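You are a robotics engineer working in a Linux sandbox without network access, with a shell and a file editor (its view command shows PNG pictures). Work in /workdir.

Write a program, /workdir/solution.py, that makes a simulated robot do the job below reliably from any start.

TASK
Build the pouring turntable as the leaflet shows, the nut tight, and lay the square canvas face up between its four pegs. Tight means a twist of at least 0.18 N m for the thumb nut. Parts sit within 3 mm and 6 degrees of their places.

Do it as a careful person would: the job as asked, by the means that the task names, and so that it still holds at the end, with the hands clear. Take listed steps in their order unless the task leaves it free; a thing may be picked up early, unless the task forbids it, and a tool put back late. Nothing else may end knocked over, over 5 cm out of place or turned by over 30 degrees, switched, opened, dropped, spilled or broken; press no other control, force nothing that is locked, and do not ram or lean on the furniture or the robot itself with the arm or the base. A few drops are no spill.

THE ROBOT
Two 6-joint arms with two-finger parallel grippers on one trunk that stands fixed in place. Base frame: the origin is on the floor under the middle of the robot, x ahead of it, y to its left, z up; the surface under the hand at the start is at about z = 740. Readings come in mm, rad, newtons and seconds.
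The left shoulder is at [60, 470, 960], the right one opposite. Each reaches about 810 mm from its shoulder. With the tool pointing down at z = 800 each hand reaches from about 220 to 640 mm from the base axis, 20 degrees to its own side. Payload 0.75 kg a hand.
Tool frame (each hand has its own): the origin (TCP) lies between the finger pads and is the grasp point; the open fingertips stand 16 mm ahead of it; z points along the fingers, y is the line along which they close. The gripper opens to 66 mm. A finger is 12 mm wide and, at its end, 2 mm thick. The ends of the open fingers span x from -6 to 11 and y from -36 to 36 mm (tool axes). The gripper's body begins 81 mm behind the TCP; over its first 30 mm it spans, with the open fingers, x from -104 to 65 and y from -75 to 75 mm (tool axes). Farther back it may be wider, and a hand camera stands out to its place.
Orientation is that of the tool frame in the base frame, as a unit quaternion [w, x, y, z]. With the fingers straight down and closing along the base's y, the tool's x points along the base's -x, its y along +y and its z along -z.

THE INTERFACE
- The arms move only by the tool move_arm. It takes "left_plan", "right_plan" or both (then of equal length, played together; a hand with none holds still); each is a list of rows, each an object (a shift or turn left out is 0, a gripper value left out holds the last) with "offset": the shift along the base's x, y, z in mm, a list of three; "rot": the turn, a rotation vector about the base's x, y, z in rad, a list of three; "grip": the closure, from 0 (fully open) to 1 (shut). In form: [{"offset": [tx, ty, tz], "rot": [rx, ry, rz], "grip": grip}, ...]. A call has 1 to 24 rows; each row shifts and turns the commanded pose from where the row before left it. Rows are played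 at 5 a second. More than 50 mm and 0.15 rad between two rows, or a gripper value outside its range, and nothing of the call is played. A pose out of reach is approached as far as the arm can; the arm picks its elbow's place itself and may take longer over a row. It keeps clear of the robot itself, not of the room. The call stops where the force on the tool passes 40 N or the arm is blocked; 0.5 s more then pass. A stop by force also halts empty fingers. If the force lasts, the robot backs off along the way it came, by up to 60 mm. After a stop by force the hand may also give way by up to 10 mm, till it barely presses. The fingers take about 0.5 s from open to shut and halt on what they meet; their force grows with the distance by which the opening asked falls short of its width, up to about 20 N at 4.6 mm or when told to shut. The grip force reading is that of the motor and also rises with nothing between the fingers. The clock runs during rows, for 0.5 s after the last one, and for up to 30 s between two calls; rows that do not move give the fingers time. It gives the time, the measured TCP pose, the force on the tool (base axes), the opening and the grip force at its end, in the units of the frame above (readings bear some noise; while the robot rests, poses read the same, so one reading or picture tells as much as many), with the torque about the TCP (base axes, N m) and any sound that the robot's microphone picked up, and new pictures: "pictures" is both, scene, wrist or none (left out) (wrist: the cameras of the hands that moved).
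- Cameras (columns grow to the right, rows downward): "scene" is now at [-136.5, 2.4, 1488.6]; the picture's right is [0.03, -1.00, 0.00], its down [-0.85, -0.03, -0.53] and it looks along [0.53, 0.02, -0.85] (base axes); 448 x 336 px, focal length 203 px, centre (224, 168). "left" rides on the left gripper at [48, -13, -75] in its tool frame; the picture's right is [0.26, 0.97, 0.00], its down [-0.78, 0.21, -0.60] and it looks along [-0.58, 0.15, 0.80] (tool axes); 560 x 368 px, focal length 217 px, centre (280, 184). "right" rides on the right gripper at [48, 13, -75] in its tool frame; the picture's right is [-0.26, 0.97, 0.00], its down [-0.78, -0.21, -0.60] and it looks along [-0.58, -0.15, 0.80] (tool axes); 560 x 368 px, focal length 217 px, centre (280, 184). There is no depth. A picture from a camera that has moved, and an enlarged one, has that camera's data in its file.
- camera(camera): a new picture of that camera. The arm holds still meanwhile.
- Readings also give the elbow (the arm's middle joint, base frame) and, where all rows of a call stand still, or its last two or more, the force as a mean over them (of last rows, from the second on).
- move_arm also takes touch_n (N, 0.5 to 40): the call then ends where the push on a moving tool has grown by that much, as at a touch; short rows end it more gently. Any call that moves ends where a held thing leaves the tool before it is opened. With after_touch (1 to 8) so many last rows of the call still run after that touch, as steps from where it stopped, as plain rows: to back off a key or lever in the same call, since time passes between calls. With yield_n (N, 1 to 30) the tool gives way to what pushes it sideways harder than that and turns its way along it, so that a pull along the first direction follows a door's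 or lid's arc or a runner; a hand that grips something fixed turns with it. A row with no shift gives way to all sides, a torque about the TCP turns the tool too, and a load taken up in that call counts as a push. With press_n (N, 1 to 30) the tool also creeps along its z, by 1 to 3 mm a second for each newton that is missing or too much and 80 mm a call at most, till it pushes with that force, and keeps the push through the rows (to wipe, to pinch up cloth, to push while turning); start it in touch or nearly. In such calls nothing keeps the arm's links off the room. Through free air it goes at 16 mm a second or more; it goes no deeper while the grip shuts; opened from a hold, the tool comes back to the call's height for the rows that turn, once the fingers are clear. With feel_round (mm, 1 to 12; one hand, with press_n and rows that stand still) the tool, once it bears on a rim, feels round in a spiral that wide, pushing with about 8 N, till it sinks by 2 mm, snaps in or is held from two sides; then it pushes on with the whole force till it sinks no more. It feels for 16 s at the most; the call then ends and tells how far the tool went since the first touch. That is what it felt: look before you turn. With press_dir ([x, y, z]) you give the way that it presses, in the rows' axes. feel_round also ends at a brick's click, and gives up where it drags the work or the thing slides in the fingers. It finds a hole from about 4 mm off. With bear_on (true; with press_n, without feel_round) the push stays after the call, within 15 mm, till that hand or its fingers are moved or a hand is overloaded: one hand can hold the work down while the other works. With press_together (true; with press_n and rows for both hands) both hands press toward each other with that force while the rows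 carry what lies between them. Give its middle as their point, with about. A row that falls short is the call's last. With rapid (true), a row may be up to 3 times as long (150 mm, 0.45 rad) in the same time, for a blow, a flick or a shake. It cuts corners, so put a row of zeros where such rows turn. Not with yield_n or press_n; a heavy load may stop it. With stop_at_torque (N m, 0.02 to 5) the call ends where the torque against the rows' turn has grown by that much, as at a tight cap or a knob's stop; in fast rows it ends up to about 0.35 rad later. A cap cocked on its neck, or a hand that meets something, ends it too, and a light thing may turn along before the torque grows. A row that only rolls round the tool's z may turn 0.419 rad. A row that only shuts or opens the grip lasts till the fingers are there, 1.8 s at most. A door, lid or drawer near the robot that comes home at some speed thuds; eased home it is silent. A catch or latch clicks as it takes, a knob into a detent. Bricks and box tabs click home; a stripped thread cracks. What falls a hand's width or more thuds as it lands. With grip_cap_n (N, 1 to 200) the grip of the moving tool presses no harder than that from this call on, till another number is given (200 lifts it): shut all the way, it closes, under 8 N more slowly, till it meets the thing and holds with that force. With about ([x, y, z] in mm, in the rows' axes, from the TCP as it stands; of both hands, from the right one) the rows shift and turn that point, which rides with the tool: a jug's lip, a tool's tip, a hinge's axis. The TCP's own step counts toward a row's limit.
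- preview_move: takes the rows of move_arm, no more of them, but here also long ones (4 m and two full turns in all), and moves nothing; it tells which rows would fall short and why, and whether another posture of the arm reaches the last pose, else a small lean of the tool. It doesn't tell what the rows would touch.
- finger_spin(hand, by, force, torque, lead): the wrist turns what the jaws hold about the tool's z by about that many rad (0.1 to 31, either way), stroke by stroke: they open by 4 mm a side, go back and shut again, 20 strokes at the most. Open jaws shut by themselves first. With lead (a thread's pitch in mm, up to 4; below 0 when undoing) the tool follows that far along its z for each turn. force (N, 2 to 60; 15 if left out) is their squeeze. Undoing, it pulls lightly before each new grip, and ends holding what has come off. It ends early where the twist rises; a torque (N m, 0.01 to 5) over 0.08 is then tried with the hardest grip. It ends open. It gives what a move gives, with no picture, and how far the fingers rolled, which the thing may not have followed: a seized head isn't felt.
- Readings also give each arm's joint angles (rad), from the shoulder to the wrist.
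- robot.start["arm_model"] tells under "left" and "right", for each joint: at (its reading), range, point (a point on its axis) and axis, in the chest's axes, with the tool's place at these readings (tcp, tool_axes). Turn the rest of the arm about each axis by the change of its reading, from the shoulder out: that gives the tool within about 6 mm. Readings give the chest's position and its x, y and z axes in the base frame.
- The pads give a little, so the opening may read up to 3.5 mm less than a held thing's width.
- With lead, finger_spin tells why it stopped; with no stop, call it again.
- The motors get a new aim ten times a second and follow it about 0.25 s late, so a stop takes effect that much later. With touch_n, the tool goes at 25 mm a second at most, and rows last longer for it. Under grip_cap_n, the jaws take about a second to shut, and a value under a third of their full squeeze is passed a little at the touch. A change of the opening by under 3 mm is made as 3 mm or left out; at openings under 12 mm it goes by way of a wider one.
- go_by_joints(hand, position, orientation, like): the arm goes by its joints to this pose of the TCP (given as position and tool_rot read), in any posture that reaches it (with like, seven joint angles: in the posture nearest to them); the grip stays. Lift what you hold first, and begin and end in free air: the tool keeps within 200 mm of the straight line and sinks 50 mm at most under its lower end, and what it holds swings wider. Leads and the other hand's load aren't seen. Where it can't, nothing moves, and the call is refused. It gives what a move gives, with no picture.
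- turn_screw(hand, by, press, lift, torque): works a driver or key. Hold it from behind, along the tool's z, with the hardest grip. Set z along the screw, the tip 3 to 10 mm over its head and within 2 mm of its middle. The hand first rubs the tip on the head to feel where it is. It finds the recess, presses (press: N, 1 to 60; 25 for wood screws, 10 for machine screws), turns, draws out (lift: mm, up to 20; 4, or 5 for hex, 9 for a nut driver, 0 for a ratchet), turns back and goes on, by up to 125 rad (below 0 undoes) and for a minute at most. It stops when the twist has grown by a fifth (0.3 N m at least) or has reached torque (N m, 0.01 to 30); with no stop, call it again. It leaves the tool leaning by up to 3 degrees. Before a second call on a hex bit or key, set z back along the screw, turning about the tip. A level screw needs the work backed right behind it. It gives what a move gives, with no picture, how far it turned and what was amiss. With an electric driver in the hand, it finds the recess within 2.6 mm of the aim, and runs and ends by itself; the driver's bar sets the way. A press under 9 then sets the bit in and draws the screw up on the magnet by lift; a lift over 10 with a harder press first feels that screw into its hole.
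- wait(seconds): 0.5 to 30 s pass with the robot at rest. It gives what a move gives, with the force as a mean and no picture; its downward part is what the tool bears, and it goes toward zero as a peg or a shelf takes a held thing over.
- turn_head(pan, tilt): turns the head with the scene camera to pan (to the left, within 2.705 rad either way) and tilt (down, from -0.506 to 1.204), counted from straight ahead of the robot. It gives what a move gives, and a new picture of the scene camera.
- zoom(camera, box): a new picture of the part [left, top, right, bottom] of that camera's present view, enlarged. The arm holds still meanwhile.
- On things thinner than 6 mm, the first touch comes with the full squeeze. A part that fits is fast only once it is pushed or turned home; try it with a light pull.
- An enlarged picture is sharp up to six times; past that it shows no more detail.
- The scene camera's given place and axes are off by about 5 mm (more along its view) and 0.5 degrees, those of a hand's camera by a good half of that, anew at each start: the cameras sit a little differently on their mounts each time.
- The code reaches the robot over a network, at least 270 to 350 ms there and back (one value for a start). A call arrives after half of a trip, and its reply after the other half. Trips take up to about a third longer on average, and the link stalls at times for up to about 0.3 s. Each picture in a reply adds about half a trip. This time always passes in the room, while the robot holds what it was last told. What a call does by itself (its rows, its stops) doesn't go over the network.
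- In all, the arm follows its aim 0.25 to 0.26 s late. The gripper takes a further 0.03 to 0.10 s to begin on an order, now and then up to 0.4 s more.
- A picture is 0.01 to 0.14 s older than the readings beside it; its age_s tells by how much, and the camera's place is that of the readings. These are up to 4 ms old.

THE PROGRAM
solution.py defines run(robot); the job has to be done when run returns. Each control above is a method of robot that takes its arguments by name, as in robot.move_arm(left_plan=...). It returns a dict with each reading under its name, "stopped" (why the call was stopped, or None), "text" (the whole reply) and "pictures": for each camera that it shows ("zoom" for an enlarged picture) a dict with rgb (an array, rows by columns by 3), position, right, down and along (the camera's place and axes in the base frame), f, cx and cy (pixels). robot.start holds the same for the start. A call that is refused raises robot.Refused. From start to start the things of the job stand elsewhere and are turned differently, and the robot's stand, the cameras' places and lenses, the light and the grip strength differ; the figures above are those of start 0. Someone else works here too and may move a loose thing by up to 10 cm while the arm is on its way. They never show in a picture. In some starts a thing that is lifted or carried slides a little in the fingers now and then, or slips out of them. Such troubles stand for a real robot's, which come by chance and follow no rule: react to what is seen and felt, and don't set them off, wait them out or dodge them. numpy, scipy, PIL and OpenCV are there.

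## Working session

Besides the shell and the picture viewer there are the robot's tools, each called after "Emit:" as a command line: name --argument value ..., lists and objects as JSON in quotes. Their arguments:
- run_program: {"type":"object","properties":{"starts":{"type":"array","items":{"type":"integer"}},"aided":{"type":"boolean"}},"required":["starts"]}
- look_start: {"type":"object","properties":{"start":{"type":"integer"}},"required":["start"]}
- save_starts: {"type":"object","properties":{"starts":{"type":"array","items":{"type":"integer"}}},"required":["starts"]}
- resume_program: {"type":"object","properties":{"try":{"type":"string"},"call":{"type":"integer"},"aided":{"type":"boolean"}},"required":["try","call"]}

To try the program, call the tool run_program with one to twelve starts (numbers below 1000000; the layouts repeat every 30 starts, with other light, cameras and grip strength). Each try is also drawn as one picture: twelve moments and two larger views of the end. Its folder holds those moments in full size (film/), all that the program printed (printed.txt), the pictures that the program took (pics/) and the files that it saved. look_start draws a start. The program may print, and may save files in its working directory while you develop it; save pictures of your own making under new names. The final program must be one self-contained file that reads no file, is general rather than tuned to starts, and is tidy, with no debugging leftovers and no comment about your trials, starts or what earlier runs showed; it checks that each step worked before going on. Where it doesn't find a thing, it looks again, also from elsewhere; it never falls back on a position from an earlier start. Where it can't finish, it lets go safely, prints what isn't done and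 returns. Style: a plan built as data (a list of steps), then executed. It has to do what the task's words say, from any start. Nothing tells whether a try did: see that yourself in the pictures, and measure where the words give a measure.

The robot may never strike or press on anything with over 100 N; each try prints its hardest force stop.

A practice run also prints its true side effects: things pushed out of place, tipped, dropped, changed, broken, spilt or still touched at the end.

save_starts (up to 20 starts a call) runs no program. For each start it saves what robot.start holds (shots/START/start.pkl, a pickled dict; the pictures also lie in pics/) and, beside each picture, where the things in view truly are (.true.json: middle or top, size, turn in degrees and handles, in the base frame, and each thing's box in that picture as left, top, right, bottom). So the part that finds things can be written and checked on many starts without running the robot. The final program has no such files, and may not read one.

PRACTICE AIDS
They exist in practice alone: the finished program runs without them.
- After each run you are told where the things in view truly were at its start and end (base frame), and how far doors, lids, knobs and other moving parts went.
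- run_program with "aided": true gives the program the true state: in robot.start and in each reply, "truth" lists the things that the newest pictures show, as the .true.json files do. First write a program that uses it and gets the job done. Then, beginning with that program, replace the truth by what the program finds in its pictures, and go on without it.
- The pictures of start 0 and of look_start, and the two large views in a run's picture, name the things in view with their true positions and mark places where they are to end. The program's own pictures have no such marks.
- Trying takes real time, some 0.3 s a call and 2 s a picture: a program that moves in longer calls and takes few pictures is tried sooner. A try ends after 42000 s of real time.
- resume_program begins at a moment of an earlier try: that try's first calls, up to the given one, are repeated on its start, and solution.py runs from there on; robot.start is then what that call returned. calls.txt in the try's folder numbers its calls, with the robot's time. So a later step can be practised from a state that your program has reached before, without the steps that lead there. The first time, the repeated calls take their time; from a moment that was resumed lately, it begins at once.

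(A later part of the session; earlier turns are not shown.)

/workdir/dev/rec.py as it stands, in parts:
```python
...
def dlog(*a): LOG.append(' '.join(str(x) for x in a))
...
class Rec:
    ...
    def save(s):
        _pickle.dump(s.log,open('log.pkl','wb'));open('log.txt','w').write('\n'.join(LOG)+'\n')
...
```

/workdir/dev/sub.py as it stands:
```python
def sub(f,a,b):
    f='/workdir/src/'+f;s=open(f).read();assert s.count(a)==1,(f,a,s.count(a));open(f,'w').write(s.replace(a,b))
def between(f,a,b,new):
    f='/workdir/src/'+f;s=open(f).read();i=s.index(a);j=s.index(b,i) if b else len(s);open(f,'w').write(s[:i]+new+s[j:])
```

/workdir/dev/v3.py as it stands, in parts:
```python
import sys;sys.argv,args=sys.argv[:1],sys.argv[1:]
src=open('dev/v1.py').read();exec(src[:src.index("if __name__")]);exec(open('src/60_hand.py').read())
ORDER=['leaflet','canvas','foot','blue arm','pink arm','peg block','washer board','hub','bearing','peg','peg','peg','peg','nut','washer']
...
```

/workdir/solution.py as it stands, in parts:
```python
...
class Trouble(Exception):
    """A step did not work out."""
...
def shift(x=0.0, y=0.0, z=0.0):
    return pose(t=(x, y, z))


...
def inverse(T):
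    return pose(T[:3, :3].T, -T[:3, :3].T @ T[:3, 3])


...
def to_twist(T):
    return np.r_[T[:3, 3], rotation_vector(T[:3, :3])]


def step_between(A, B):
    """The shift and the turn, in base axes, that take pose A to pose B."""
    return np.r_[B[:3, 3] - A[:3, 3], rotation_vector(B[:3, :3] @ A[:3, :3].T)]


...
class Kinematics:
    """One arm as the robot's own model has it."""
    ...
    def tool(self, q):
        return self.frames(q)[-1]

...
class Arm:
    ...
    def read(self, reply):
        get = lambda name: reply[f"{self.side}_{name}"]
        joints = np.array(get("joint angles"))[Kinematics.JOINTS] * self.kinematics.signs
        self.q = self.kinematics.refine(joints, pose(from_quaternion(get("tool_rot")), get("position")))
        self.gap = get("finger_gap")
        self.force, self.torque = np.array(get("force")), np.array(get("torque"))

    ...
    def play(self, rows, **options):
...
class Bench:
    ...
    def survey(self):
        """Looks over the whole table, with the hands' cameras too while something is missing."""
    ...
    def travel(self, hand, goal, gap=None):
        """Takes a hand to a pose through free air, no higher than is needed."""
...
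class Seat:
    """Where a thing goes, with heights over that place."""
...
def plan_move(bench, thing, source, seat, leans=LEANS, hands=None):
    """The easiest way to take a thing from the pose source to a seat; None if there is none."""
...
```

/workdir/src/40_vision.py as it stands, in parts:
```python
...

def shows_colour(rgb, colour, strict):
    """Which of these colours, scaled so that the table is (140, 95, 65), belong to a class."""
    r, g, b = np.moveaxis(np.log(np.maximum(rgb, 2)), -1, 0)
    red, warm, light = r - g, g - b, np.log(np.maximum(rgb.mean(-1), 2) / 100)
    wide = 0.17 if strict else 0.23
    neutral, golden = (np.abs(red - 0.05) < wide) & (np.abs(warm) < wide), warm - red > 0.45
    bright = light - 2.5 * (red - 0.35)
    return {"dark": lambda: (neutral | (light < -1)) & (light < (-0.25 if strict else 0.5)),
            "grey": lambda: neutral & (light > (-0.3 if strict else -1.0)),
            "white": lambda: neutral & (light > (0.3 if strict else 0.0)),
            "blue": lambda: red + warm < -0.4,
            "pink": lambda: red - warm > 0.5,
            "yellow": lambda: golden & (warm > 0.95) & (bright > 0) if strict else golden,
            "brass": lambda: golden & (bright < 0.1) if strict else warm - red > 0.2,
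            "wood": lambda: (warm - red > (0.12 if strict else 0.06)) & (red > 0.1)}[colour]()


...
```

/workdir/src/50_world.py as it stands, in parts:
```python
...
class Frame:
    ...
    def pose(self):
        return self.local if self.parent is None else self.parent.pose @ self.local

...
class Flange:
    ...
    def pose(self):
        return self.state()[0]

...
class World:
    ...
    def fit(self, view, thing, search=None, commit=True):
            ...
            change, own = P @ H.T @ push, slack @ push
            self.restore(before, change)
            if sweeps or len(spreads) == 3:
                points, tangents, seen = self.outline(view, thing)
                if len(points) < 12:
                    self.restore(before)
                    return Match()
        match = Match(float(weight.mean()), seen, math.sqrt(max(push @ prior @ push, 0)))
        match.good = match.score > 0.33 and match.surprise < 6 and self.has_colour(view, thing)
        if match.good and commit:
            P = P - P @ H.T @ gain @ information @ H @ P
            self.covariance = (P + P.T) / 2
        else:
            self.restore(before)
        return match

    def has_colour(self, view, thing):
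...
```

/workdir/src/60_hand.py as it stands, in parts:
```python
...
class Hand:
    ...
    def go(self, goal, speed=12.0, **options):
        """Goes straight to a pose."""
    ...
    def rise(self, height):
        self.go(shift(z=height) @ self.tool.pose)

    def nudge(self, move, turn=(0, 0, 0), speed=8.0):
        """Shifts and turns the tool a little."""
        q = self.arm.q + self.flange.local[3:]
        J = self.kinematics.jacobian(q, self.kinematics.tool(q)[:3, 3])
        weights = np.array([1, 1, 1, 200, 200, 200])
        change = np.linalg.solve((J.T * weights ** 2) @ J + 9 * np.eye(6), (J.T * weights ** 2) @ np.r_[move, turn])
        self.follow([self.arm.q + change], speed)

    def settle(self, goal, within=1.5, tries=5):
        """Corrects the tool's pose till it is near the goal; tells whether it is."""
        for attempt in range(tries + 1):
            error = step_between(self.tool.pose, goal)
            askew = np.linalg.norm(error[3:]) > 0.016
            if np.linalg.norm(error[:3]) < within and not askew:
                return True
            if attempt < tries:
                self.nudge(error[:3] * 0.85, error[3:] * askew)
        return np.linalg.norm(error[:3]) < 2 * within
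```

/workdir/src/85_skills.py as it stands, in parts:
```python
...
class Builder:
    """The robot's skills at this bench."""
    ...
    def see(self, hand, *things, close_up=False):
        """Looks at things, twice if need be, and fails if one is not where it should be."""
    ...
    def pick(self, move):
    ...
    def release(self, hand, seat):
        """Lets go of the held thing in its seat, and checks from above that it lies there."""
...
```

```bash
cd /workdir; cat src/85_skills.py; cat dev/rec.py dev/ex10.py dev/ex11.py dev/calls.py dev/mont.py dev/sub.py dev/t12.py dev/base.py listtruth.py
```

```text
# ---------------------------------------------------------------- working

class Builder:
    """The robot's skills at this bench."""

    def __init__(self, robot):
        self.robot, self.bench = robot, Bench(robot)
        self.world = self.bench.world

    def see(self, hand, *things, close_up=False):
        """Looks at things, twice if need be, and fails if one is not where it should be."""
        if hand.held:
            self.check_grip(hand)
            self.world.loosen(hand.held, [0.3, 0, 0.3, 0, 0.01, 0], inverse(hand.held.local) @ pose(t=PAD))
        if not (self.bench.look(hand, *things, close_up=close_up) or self.bench.look(hand, *things, close_up=not close_up)):
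            lost = next(thing for thing in things if not self.bench.matches[thing])
            raise Trouble(f"the {lost.name} is not where it should be")

    @staticmethod
    def check_grip(hand):
        if not -5 < hand.arm.gap - GRIPS[hand.held.name].width < 2:
            raise Trouble(f"the {hand.held.name} is not in the fingers")

    def approach(self, hand, thing, hold, gap):
        """Brings the open hand down to a hold on a thing, by sight."""
        goal = lambda height: shift(z=height) @ thing.pose @ hold
        for other in self.bench.hands:
            if other is not hand and not other.busy:
                self.bench.park(other)
        self.bench.travel(hand, goal(40), gap)
        self.see(hand, thing)
        hand.settle(goal(34), 2.5)
        hand.go(goal(8))
        hand.settle(goal(7))
        self.see(hand, thing)
        if not hand.settle(goal(0), 0.9):
            raise Trouble(f"the {hand.side} hand does not get to the {thing.name}")

    def pick(self, move):
        hand, thing = move.hand, move.thing
        self.approach(hand, thing, move.hold, GRIPS[thing.name].opening)
        off = apply(inverse(hand.tool.pose), apply(thing.pose @ move.hold, PAD)) - PAD
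        hand.set_gap(0)
        self.world.put(thing, hand.tool, shift(off[0], 0, off[2]) @ inverse(move.hold),
                       [0.8, 0.25, 0.6, 0.01, 0.03, 0.01], move.hold @ pose(t=PAD))
        hand.held = thing
        self.check_grip(hand)
        hand.rise(35)
        self.check_grip(hand)

    def lower(self, hand, seat, turn):
        """Lowers the held thing into its seat step by step; False if it meets something on the way."""
        offset = lambda: (seat.pose @ turn)[:3, 3] - hand.held.pose[:3, 3]
        heights, asked, loads = [-offset()[2]], [0.0], []
        dlog('   lower')
        while heights[-1] > seat.drop + 0.6:
            inside = heights[-1] < seat.depth - 4
            step = min(heights[-1] - seat.drop + 0.2, 6 if inside else 2.5)
            hand.nudge([*offset()[:2] * (0.3 if inside else 0.7), -step])
            heights.append(-offset()[2])
            asked.append(asked[-1] + step)
            loads.append(hand.arm.force[2])
            back = -min(4, len(heights))
            lag = asked[-1] - asked[back] - (heights[back] - heights[-1])
            LOG[-1] += f' | {heights[-1]:.1f} L{lag:.0f} e{np.linalg.norm(offset()[:2]):.1f} F{loads[-1]:.0f}'
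            if lag > 5.5 or loads[-1] - min(loads) > 7 or len(loads) > 30:
                return heights[-1] < seat.home
        return True

    def insert(self, move, seat):
        """Carries the held thing to its seat and lowers it in."""
        hand, thing = move.hand, move.thing
        goal = lambda height: shift(z=height) @ seat.pose @ move.turn @ inverse(thing.local)
        both = [thing] if seat.base is None else [seat.base, thing]
        self.bench.travel(hand, goal(seat.depth + 28))
        self.see(hand, *both)
        for _ in range(4):
            hand.settle(goal(seat.depth + 8), 1.2)
            self.see(hand, *both, close_up=True)
            hand.settle(goal(seat.depth + 4), 0.8)
            went_in = self.lower(hand, seat, move.turn)
            self.bench.let_spin(0.02)
            if went_in:
                self.see(hand, thing)
                miss = (inverse(seat.pose) @ thing.pose)[:3, 3]
                dlog('   miss', miss)
                if miss[2] < seat.home + 0.5 and math.hypot(*miss[:2]) < 3:
                    return
            hand.rise(seat.depth + 12 - (thing.pose[2, 3] - seat.pose[2, 3]))
        raise Trouble(f"the {thing.name} does not go into its place")

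    def release(self, hand, seat):
        """Lets go of the held thing in its seat, and checks from above that it lies there."""
        thing = hand.held
        turn = turn_z(heading(inverse(seat.pose) @ thing.pose))
        hand.set_gap(GRIPS[thing.name].width + 12)
        hand.held = None
        if seat.base is None:
            self.world.put(thing, None, shift(*thing.pose[:2, 3], TABLE) @ turn_z(heading(thing.pose)),
                           [3, 3, 0.3, 0.003, 0.003, 0.03 * bool(thing.shape.period)])
        else:
            self.world.put(thing, seat.base, seat.place @ turn, [0.2, 0.2, 2, 0.004, 0.004, 0.02 * bool(thing.shape.period)])
        hand.rise(seat.depth + 18)
        self.see(hand, thing)
        proud = thing.pose[2, 3] - seat.pose[2, 3]
        dlog('   proud', round(proud, 2))
        if proud > 2:
            raise Trouble(f"the {thing.name} is not right down")
        if seat.base is not None:
            self.world.pin(thing, 2, seat.place[2, 3], 0.15)

    def slide_foot(self):
        """Slides the foot by its hub till the right hand reaches it upright."""
        foot, hub = self.bench["foot"], self.bench["hub"]
        for _ in range(3):
            if within_reach(self.bench, shift(-8 * math.cos(b := self.bench.right.bearing_of(foot.pose)), -8 * math.sin(b)) @ foot.pose):
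                return
            hand, hold, way = plan_shove(self.bench)
            dlog('shove', hand.side, way)
            self.approach(hand, hub, hold, GRIPS["hub"].opening)
            hand.set_gap(0)
            start = hand.tool.pose
            hand.go(pose(t=way * (1 + 6 / np.linalg.norm(way))) @ start, speed=8)
            hand.nudge(-way * 5 / np.linalg.norm(way))
            hand.set_gap(GRIPS["hub"].opening)
            moved = (hand.tool.pose[:3, 3] - start[:3, 3]) * (1, 1, 0)
            foot.local = pose(t=moved) @ foot.local
            self.world.loosen(foot, [4, 4, 0, 0, 0, 0])
            hand.rise(45)
            self.see(hand, foot, hub)
        raise Trouble("the foot does not come within reach")

    def drag_out(self, arm):
        """Draws a cross arm that lies too near the robot to be gripped out onto the table."""
        hand, hold, way = plan_drag(self.bench, arm)
        dlog('drag', hand.side, way)
        self.approach(hand, arm, shift(z=3) @ hold, 0)
        start = hand.tool.pose
        hand.nudge((0, 0, -4))
        hand.go(pose(t=way) @ hand.tool.pose, speed=5, press_n=3, press_dir=[0, 0, -1])
        arm.local = pose(t=(hand.tool.pose[:3, 3] - start[:3, 3]) * (1, 1, 0)) @ arm.local
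        self.world.loosen(arm, [4, 4, 0, 0, 0, 0.15])
        hand.rise(45)
        self.see(hand, arm)

    def relay(self, thing, seat, leans):
        """Sets a thing down where it can be gripped anew for its seat."""
        for stop in free_seats(self.bench, thing, seat.pose)[:40:2]:
            move = plan_move(self.bench, thing, stop.pose, seat, leans) and plan_move(self.bench, thing, thing.pose, stop)
            if move:
                self.pick(move)
                self.insert(move, stop)
                self.release(move.hand, stop)
                return True
        return False

    def bring(self, name, seat, leans=LEANS):
        """Picks up a loose thing of this name and lowers it into its seat; gives the hand that holds it."""
        loose = [thing for thing in self.bench.all(name) if thing.known and thing.parent is None]
        if not loose:
            raise Trouble(f"no {name} is to be found")
        for _ in range(3):
            moves = [move for thing in loose if (move := plan_move(self.bench, thing, thing.pose, seat, leans))]
            if moves:
                move = min(moves, key=lambda move: move.cost)
                dlog('move', name, move.hand.side, round(move.cost, 2), 'lean', round(math.pi - tilt(move.hold), 2))
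                self.pick(move)
                self.insert(move, seat)
                return move.hand
            if loose[0].shape.period and loose[0].pose[0, 3] < 245:
                self.drag_out(loose[0])
            elif not self.relay(loose[0], seat, leans):
                break
        raise Trouble(f"the {name} cannot be brought to its place")

    def mount(self, name, seat):
        self.release(self.bring(name, seat), seat)



# ---- development recorder
import pickle as _pickle, time as _time
np.set_printoptions(linewidth=200,suppress=True,precision=2)
LOG=[]
def dlog(*a): LOG.append(' '.join(str(x) for x in a))
NAMES={'spindle foot':'foot','square blank canvas':'canvas','blue cross arm':'blue arm','pink cross arm':'pink arm','peg block':'peg block','washer board':'washer board','turntable hub':'hub','thrust bearing':'bearing','canvas peg':'peg','steel washer':'washer','thumb nut':'nut','canvas stand block':'stand'}
class Rec:
    def __init__(s,robot):
        s._r=robot; s.start=robot.start; s.Refused=robot.Refused; s.log=[('start',{},robot.start)]; s.truth=[]; s.pics=0
        global REC; REC=s
    def __getattr__(s,name):
        def f(**kw):
            r=getattr(s._r,name)(**kw)
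            if r.get('pictures'): s.truth=r.get('truth') or []; s.pics+=1
            s.log.append((name,kw,{k:(v if k!='pictures' else {c:{a:b for a,b in p.items() if a!='rgb'} for c,p in v.items()}) for k,v in r.items()}))
            if r.get('stopped'): dlog(f'#{len(s.log)-1} STOPPED',r['stopped'])
            return r
        return f
    def save(s):
        _pickle.dump(s.log,open('log.pkl','wb'));open('log.txt','w').write('\n'.join(LOG)+'\n')
def _err(th):
    tr=REC.truth
    if isinstance(tr,dict): tr=tr.get('things',[])
    c=apply(th.pose,[0,0,th.shape.height/2])
    d=[c-np.array(t['centre']) for t in tr if NAMES.get(t['name'])==th.name]
    if not d: return ''
    return '(%.1f,%.1f,%.1f)'%tuple(min(d,key=np.linalg.norm))
_study=Bench.study
def study(self,view,wanted=()):
    m=_study(self,view,wanted)
    dlog(f'#{len(REC.log)-1} pic{REC.pics} {view.camera.name}:',', '.join(f"{'*' if t in wanted else ''}{t.name}{'' if x else '!'} {x.score:.2f}/{x.surprise:.1f}{_err(t) if t in wanted or t.name=='foot' else ''}" for t,x in m.items() if t in wanted or (x.seen and (not x or x.surprise>3 or t.name=='foot'))))
    if OVERLAY: overlay(self.world,view,f'ov{REC.pics:03d}.jpg')
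    return m
Bench.study=study
_discover=Bench.discover
def discover(self,views,thing):
    _discover(self,views,thing)
    dlog('  discover',thing.name,thing.pose[:3,3].round() if thing.known else None,_err(thing) if thing.known else '')
Bench.discover=discover
OVERLAY=True
def overlay(w,view,file):
    im=view.rgb.astype(np.uint8).copy()
    for t in w.things:
        if not t.known or not t.shape.edges: continue
        P,T,seen=w.outline(view,t)
        if len(P)<2: continue
        u,n,_,_=w.linearise(view,inverse(view.camera.pose)@t.pose,P,T);d,ww=view.nearest_edges(u,n,1.2)
        for a,b in zip(u,ww): cv2.circle(im,(int(round(a[0])),int(round(a[1]))),0,(0,255,0) if b>.25 else (255,0,0),-1)
    cv2.imwrite(file,im[...,::-1],[cv2.IMWRITE_JPEG_QUALITY,95,cv2.IMWRITE_JPEG_SAMPLING_FACTOR,cv2.IMWRITE_JPEG_SAMPLING_FACTOR_444])
def run(robot):
    import traceback
    robot=Rec(robot);t0=_time.process_time()
    try:
        B=Builder(robot);b=B.bench;b.survey()
        dlog('== bearing');B.mount('bearing',Seat(b['foot'],shift(z=30),32,25))
        dlog('== hub');B.mount('hub',Seat(b['foot'],shift(z=41),21,14))
        dlog('== slide');B.slide_foot()
        yaw=b.right.bearing_of(b['hub'].pose)-heading(b['hub'].pose)+math.pi/4
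        dlog('== blue');B.mount('blue arm',Seat(b['hub'],shift(z=28)@turn_z(yaw),23,14,0.5,ALL_ROUND[::6]))
        dlog('== pink');B.mount('pink arm',Seat(b['blue arm'],turn_z(math.pi/2),16,3.5,0.5,HALF_TURNS))
        dlog('== washer');B.mount('washer',Seat(b['hub'],shift(z=42),9,6,4))
        for arm,x in itertools.product(('blue arm','pink arm'),(-82,82)):
            dlog('== peg');B.mount('peg',Seat(b[arm],shift(x,0,2),12,6))
        print('done')
    except Exception as e:
        dlog(traceback.format_exc());print(repr(e))
    finally: print('cpu %.0f'%(_time.process_time()-t0));robot.save()
def run(robot):
    robot=Rec(robot);rng=np.random.default_rng(0)
    w=World();H={s:Hand(w,robot,s) for s in SIDES}
    for h in H.values(): h.follow([h.joints_for(tool_pose((330,450*h.sign,970)))])
    for side,p,lean in (('left',(465,104),-.2),('right',(523,-56),-.45),('right',(340,-200),0)):
        h=H[side];T=tool_pose((*p,850),h.bearing_of(shift(*p)),lean)
        h.follow([h.joints_for(shift(z=30)@T)])
        for method in ('old','wrist','wrist1','half'):
            E=[];Z=[];A=[]
            for trial in range(6):
                h.go(shift(z=22)@T);h.go(shift(z=10)@T)
                aim=h.tool.pose[:2,3]+rng.normal(0,1.5,2);es=[];R0=h.tool.pose
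                for k in range(6):
                    e=np.r_[aim-h.tool.pose[:2,3],0];z0=h.tool.pose[2,3];dz=0 if k in(0,1,5) else 2.5
                    if method=='old': h.nudge(e*.7+[0,0,-dz])
                    else:
                        g={'wrist':.7,'wrist1':1.0,'half':.8}[method]
                        m=e*g;zt=h.tool.pose[:3,2];m=m-[0,0,m@zt/zt[2]]
                        rot=np.cross(zt,m)/200*(2 if method=='half' else 1)
                        h.arm.play([{'offset':(m+[0,0,-dz]).tolist(),'rot':rot.tolist()}])
                    es.append(np.linalg.norm(aim-h.tool.pose[:2,3]));Z.append(h.tool.pose[2,3]-z0+dz)
                E.append(es);A.append(np.linalg.norm(step_between(R0,h.tool.pose)[3:])*1e3)
            print(side,p,method,np.sqrt(np.mean(np.square(E),0)),'max',np.max(np.array(E)[:,2:]).round(1),'z %.1f'%np.std(Z),'tilt %.0f'%np.mean(A))
        h.follow([h.joints_for(tool_pose((330,450*h.sign,970)))])
    robot.save()
import sys,pickle,numpy as np
exec(open('src/10_geometry.py').read());np.set_printoptions(linewidth=220,suppress=True,precision=1)
log=pickle.load(open(f'runs/{sys.argv[1]}/log.pkl','rb'));a,b=int(sys.argv[2]),int(sys.argv[3]);last={}
for i,(n,kw,r) in enumerate(log[:b+1]):
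    for h in SIDES:
        if h+'_position' not in r: continue
        T=pose(from_quaternion(r[h+'_tool_rot']),r[h+'_position']);q=np.array(r[h+'_joint angles'])[[0,1,3,4,5,6]]
        if i>=a and h+'_plan' in kw:
            c=np.sum([np.r_[x.get('offset',[0]*3),x.get('rot',[0]*3)] for x in kw[h+'_plan']],0);s=step_between(last[h][0],T)
            print(i,h[0],len(kw[h+'_plan']),'cmd',c[:3],(c[3:]*1e3).round(),'got',s[:3],(s[3:]*1e3).round(),'dq',((q-last[h][1])*1e3).round(),'F',np.round(r[h+'_force']),'gap',r[h+'_finger_gap'],r['stopped'] or '')
        last[h]=T,q
    if i>=a and n!='move_arm': print(i,n,r.get('text','')[:int(sys.argv[4]) if len(sys.argv)>4 else 0])
print({h:last[h][1].round(2).tolist() for h in last})
import sys,glob
from PIL import Image, ImageDraw
def mont(files,out,cols=3,scale=1.0):
    ims=[Image.open(f).convert('RGB') for f in files]
    W=max(i.size[0] for i in ims);H=max(i.size[1] for i in ims)
    rows=(len(ims)+cols-1)//cols
    M=Image.new('RGB',(W*cols,H*rows))
    for i,im in enumerate(ims):
        ImageDraw.Draw(im).text((3,3),files[i].split('/')[-1][:-4],fill=(0,255,0))
        M.paste(im,((i%cols)*W,(i//cols)*H))
    if scale!=1: M=M.resize((int(M.size[0]*scale),int(M.size[1]*scale)),Image.LANCZOS)
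    M.save(out)
if __name__=='__main__':
    mont(sys.argv[4:],sys.argv[1],int(sys.argv[2]),float(sys.argv[3]))
def sub(f,a,b):
    f='/workdir/src/'+f;s=open(f).read();assert s.count(a)==1,(f,a,s.count(a));open(f,'w').write(s.replace(a,b))
def between(f,a,b,new):
    f='/workdir/src/'+f;s=open(f).read();i=s.index(a);j=s.index(b,i) if b else len(s);open(f,'w').write(s[:i]+new+s[j:])
import sys,pickle
for f in ('10_geometry','20_arm'): exec(open(f'src/{f}.py').read())
np.set_printoptions(linewidth=220,suppress=True,precision=2)
def load(run):
    log=pickle.load(open(f'runs/{run}/log.pkl','rb'))
    class Rb: start=log[0][2]
    A={h:Arm(Rb,h) for h in SIDES};D={h:[] for h in SIDES};tau={h:np.zeros(6) for h in SIDES}
    for i,(n,kw,r) in enumerate(log[1:],1):
        for h in SIDES:
            if h+'_plan' not in kw: continue
            a=A[h];q0=a.q;a.read(r);J=a.kinematics.jacobian(a.q,a.kinematics.tool(a.q)[:3,3]);W=a.kinematics.jacobian(a.q,a.kinematics.frames(a.q)[4][:3,3])
            t=-W.T@np.r_[a.force/1000,a.torque]
            c=np.sum([np.r_[x.get('offset',[0]*3),x.get('rot',[0]*3)] for x in kw[h+'_plan']],0)
            D[h].append((i,a.q-q0,t,tau[h],np.linalg.solve(J,c),a.q,c));tau[h]=t
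    return D
if __name__=='__main__':
  for run in sys.argv[1:]:
    D=load(run)
    for h in SIDES:
        d=D[h];dq=np.array([x[1] for x in d]);t=np.array([x[2] for x in d]);t0=np.array([x[3] for x in d]);c=np.array([x[4] for x in d])
        small=np.abs(dq).max(1)<.04
        if small.sum()<12: continue
        print(run,h,small.sum())
        for j in range(6):
            p=small&(dq[:,j]>.003);m=small&(dq[:,j]<-.003)
            y=(c-dq)[small,j]*1e3;x=(t-t0)[small,j];k=x@y/(x@x)
            print('  j%d  +: %.2f sd %.2f n%d  -: %.2f sd %.2f n%d   compliance %.1f mrad/Nm resid %.1f of %.1f'%(j,np.median(t[p,j]) if p.any() else 0,t[p,j].std() if p.any() else 0,p.sum(),np.median(t[m,j]) if m.any() else 0,t[m,j].std() if m.any() else 0,m.sum(),k,(y-k*x).std(),y.std()))
import numpy as np, pickle, time
from scipy.spatial.transform import Rotation as Rot
DOWN=np.array([[-1,0,0],[0,1,0],[0,0,-1.]])
def Rz(a): return Rot.from_rotvec([0,0,a]).as_matrix()
def Ry(a): return Rot.from_rotvec([0,a,0]).as_matrix()
def Rx(a): return Rot.from_rotvec([a,0,0]).as_matrix()
def qmat(q): return Rot.from_quat([q[1],q[2],q[3],q[0]]).as_matrix()
class B:
    def __init__(s,robot):
        s.r=robot; s.last=robot.start; s.log=[('start',{},robot.start)]
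    def call(s,name,**kw):
        r=getattr(s.r,name)(**kw)
        s.log.append((name,kw,r))
        if 'left_position' in r: s.last=r
        return r
    def pose(s,h): return np.array(s.last[h+'_position']),qmat(s.last[h+'_tool_rot'])
    def rows(s,d,w,n=None,step=45,rstep=0.14):
        n=n or max(1,int(np.ceil(max(np.linalg.norm(d)/step,np.linalg.norm(w)/rstep))))
        return [{'offset':list(map(float,d/n)),'rot':list(map(float,w/n))} for _ in range(n)]
    def goto(s,h,p,R,it=1,**kw):
        for i in range(it):
            p0,R0=s.pose(h)
            rows=s.rows(np.array(p,float)-p0,Rot.from_matrix(R@R0.T).as_rotvec())
            for k in range(0,len(rows),24):
                r=s.call('move_arm',**{h+'_plan':rows[k:k+24]},**kw)
            p1,R1=s.pose(h)
            0 and print('goto',h,np.round(p1-p,1),np.round(np.degrees(Rot.from_matrix(R1@R.T).as_rotvec()),1),r['stopped'],r[h+'_force'])
        return r
    def save(s): pickle.dump(s.log,open('log.pkl','wb'))
def proj(p,X):
    d=np.array(X)-p['position']
    return np.array([p['cx']+p['f']*d@p['right']/(d@p['along']),p['cy']+p['f']*d@p['down']/(d@p['along'])])
def zoomat(b,h,pic,X,w):
    u=proj(pic,X); d=(np.array(X)-pic['position'])@pic['along']; k=w*pic['f']/d
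    H,W=pic['rgb'].shape[:2]
    k=min(k,H/2); kx=k*W/H
    u[0]=np.clip(u[0],kx,W-kx);u[1]=np.clip(u[1],k,H-k)
    box=[u[0]-kx,u[1]-k,u[0]+kx,u[1]+k]
    return b.call('zoom',camera=h,box=[float(max(0,round(x,3)-1e-3)) for x in box])
import json,sys,glob
for s in range(int(sys.argv[1]),int(sys.argv[2])):
    seen={}
    for c in ['scene','left','right']:
        for t in json.load(open(f'shots/{s}/pics/000_{c}.true.json'))['things']:
            seen[(t['name'],tuple(t['centre']))]=t
    print('== start',s)
    print('; '.join(f"{k[0].replace('canvas peg','peg')} {[int(x) for x in k[1]]} y{t['yaw']:.0f}"+(f" t{t['tilt']}" if t['tilt'] else '')+('' if k[0]!='canvas peg' else f" z{t['foot_top_z']}") for k,t in sorted(seen.items())))
```

View /workdir/start0/pics/000_scene.png

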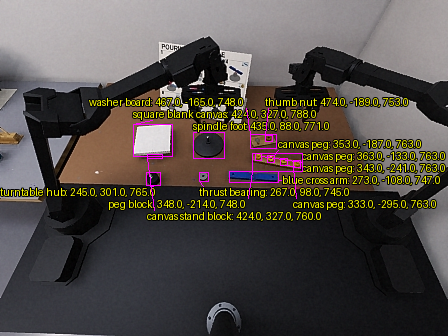

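```bash
cd /workdir; cat > /tmp/e.py <<'EOF'
exec(open('/workdir/dev/sub.py').read())
between('60_hand.py','    def settle(self',None,'''    def trim(self, move, sink=0.0):
        """Shifts the fingertips sideways by the wrist alone, which sticks least, while the arm sinks."""
        axis = self.tool.pose[:3, 2]
        move = np.array([move[0], move[1], -(move[:2] @ axis[:2]) / axis[2]])
        stopped = self.arm.play([{"offset": (move - (0, 0, sink)).tolist(),
                                  "rot": (np.cross(axis, move) / Kinematics.HAND).tolist()}])["stopped"]
        if stopped:
            raise Trouble(f"the {self.side} hand was stopped: {stopped}")

    def hover(self, goal):
        """Corrects the tool's pose with the whole arm, ending on a way down."""
        for _ in range(3):
            error = step_between(self.tool.pose, goal)
            if math.hypot(*error[:2]) < 2.5 and -3 < error[2] < 2 and np.linalg.norm(error[3:]) < 0.02:
                return
            self.nudge(error[:3] * 0.9, error[3:])

    def settle(self, goal, within=0.8):
        """Brings the tool down to a goal that is near; gives the shift that is left."""
        for _ in range(8):
            error = step_between(self.tool.pose, goal)[:3]
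            if math.hypot(*error[:2]) < within and error[2] > -0.9:
                break
            self.trim(0.85 * error, np.clip(-0.8 * error[2], 0, 4))
        return step_between(self.tool.pose, goal)[:3]

''')
sub('85_skills.py','''        hand.settle(goal(34), 2.5)
        hand.go(goal(8))
        hand.settle(goal(7))
        self.see(hand, thing)
        if not hand.settle(goal(0), 0.9):
''','''        hand.hover(goal(32))
        hand.go(goal(11))
        hand.hover(goal(8))
        self.see(hand, thing)
        if np.linalg.norm(hand.settle(goal(0))) > 3:
''')
sub('85_skills.py','''            hand.settle(goal(seat.depth + 8), 1.2)
''','''            hand.hover(goal(seat.depth + 10))
''')
sub('85_skills.py','''            hand.settle(goal(seat.depth + 4), 0.8)
''','''            hand.settle(goal(seat.depth + 3), 0.6)
''')
sub('85_skills.py','''hand.nudge([*offset()[:2] * (0.3 if inside else 0.7), -step])''','''hand.trim(offset() * (0.3 if inside else 0.8), step)''')
sub('50_world.py','''match.surprise < 6 and self.has_colour(view, thing)''','''match.surprise < 6 and (search is None and thing.shape.colour in METALS
                                                                    or self.has_colour(view, thing))''')
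sub('40_vision.py','''def shows_colour(''','''METALS = ("grey", "brass")     # they mirror, so their colour may fail


def shows_colour(''')
EOF
python3 /tmp/e.py
cat > dev/ex12.py <<'EOF'
def run(robot):
    import traceback
    robot=Rec(robot);t0=_time.process_time()
    try:
        B=Builder(robot);b=B.bench;b.survey()
        for name,seat in (('bearing',Seat(b['foot'],shift(z=30),32,25)),('hub',Seat(b['foot'],shift(z=41),21,14))):
            thing=b[name];move=plan_move(b,thing,thing.pose,seat);hand=move.hand
            B.pick(move)
            goal = lambda height: shift(z=height) @ seat.pose @ move.turn @ inverse(thing.local)
            b.travel(hand,goal(seat.depth+28));B.see(hand,seat.base,thing)
            for off,pn,fr in (((1.2,0),4,3),((0,-1.5),4,3),((-2,1),4,3),((0,1.5),2,2),((1.5,0),3,0),((0,1.2),3,0),((0,0),4,3)):
                hand.hover(goal(seat.depth+10));B.see(hand,seat.base,thing,close_up=True)
                e=hand.settle(shift(*off)@goal(seat.depth+3),0.6)
                o=lambda:(thing.pose[:3,3]-seat.pose[:3,3]).round(1)
                o0=o();l0=thing.local.copy();c0=robot.log[-1][2]['clock']
                r=hand.arm.play([{}]*(1 if fr else 12),press_n=pn,press_dir=[0,0,-1],**({'feel_round':fr} if fr else {}))
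                o1=o()
                B.see(hand,thing)
                dlog('FEEL',name,off,pn,fr,o0,'->',o1,'seen',o(),'slip',to_twist(inverse(l0)@thing.local)*[1,1,1,1e3,1e3,1e3],'F',hand.arm.force,'t %.1f'%(r['clock']-c0),r['stopped'],'|',r['text'][:260].replace('\n',' '))
                if off!=(0,0): hand.rise(seat.depth+14-o()[2])
            B.release(hand,seat)
        print('done')
    except Exception as e:
        dlog(traceback.format_exc());print(repr(e))
    finally: print('cpu %.0f'%(_time.process_time()-t0));robot.save()
EOF
cat src/*.py dev/rec.py dev/ex12.py > solution.py
```

```text
(no output)
```

Emit:
run_program --starts '[1,13]' --aided true

```text
start 1: the program ran to its end; ended at 451 s after 238 calls; force stops 0; side effects: none; picture: runs/022_start1/film.png
truly, at the start (base frame, mm): spindle foot middle [344.0, -26.0, 771.0], turned -52.0 degrees; thrust bearing middle [523.0, -56.0, 745.0], turned -89.0 degrees; turntable hub middle [344.0, 352.0, 765.0], turned -14.0 degrees; blue cross arm middle [320.0, -379.0, 747.0], turned -89.0 degrees; pink cross arm middle [247.0, -329.0, 747.0], turned -87.0 degrees; steel washer middle [555.0, -243.0, 757.0], turned -82.0 degrees; canvas peg middle [385.0, -186.0, 763.0], turned -86.0 degrees; canvas peg middle [388.0, -240.0, 763.0], turned -86.0 degrees; canvas peg middle [392.0, -295.0, 763.0], turned -86.0 degrees; canvas peg middle [396.0, -350.0, 763.0], turned -86.0 degrees; square blank canvas middle [337.0, 189.0, 788.0], turned -84.0 degrees; thumb nut middle [563.0, -297.0, 753.0], turned -82.0 degrees; peg block middle [390.0, -268.0, 748.0], turned -86.0 degrees; canvas stand block middle [337.0, 189.0, 760.0], turned -84.0 degrees; washer board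 middle [559.0, -273.0, 748.0], turned -82.0 degrees; leaflet middle [664.0, 65.0, 873.0], turned -91.0 degrees
truly, at the end (base frame, mm): spindle foot middle [338.0, -32.0, 771.0], turned -52.0 degrees; thrust bearing middle [338.0, -33.0, 775.0], turned -55.0 degrees; turntable hub middle [338.0, -33.0, 806.0], turned -59.0 degrees; blue cross arm middle [320.0, -379.0, 747.0], turned -89.0 degrees; pink cross arm middle [247.0, -329.0, 747.0], turned -87.0 degrees; steel washer middle [555.0, -243.0, 757.0], turned -82.0 degrees; canvas peg middle [385.0, -186.0, 763.0], turned -86.0 degrees; canvas peg middle [388.0, -240.0, 763.0], turned -86.0 degrees; canvas peg middle [392.0, -295.0, 763.0], turned -86.0 degrees; canvas peg middle [396.0, -350.0, 763.0], turned -86.0 degrees; square blank canvas middle [337.0, 189.0, 788.0], turned -84.0 degrees; thumb nut middle [563.0, -297.0, 753.0], turned -82.0 degrees; canvas stand block middle [337.0, 189.0, 760.0], turned -84.0 degrees; peg block middle [390.0, -268.0, 748.0], turned -86.0 degrees; leaflet middle [664.0, 65.0, 873.0], turned -91.0 degrees; washer board middle [559.0, -273.0, 748.0], turned -82.0 degrees
done
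cpu 14

start 13: the program ran to its end; ended at 412 s after 238 calls; force stops 0; side effects: spin hub is still touched; picture: runs/022_start13/film.png
truly, at the start (base frame, mm): spindle foot middle [465.0, 104.0, 771.0], turned 169.0 degrees; turntable hub middle [285.0, 132.0, 765.0], turned 19.0 degrees; blue cross arm middle [287.0, -177.0, 747.0], turned -88.0 degrees; pink cross arm middle [204.0, -212.0, 747.0], turned -92.0 degrees; steel washer middle [469.0, -90.0, 757.0], turned -113.0 degrees; canvas peg middle [355.0, -42.0, 763.0], turned -88.0 degrees; canvas peg middle [356.0, -97.0, 763.0], turned -88.0 degrees; canvas peg middle [358.0, -152.0, 763.0], turned -88.0 degrees; canvas peg middle [320.0, -403.0, 759.0], turned -130.0 degrees; square blank canvas middle [422.0, 315.0, 788.0], turned -88.0 degrees; thumb nut middle [435.0, -151.0, 753.0], turned 164.0 degrees; peg block middle [357.0, -124.0, 748.0], turned -88.0 degrees; washer board middle [457.0, -118.0, 748.0], turned -113.0 degrees; canvas stand block middle [422.0, 315.0, 760.0], turned -88.0 degrees; leaflet middle [668.0, 5.0, 873.0], turned -88.0 degrees
truly, at the end (base frame, mm): spindle foot middle [465.0, 104.0, 771.0], turned 169.0 degrees; thrust bearing middle [465.0, 104.0, 776.0], turned 7.0 degrees; turntable hub middle [466.0, 104.0, 809.0], turned 4.0 degrees; blue cross arm middle [287.0, -177.0, 747.0], turned -88.0 degrees; pink cross arm middle [204.0, -212.0, 747.0], turned -92.0 degrees; steel washer middle [469.0, -90.0, 757.0], turned -113.0 degrees; canvas peg middle [355.0, -42.0, 763.0], turned -88.0 degrees; canvas peg middle [356.0, -97.0, 763.0], turned -88.0 degrees; canvas peg middle [358.0, -152.0, 763.0], turned -88.0 degrees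; canvas peg middle [320.0, -403.0, 759.0], turned -130.0 degrees; square blank canvas middle [422.0, 315.0, 788.0], turned -88.0 degrees; thumb nut middle [435.0, -151.0, 753.0], turned 164.0 degrees; canvas stand block middle [422.0, 315.0, 760.0], turned -88.0 degrees; leaflet middle [668.0, 5.0, 873.0], turned -88.0 degrees; washer board middle [457.0, -118.0, 748.0], turned -113.0 degrees; peg block middle [357.0, -124.0, 748.0], turned -88.0 degrees
done
cpu 15
```

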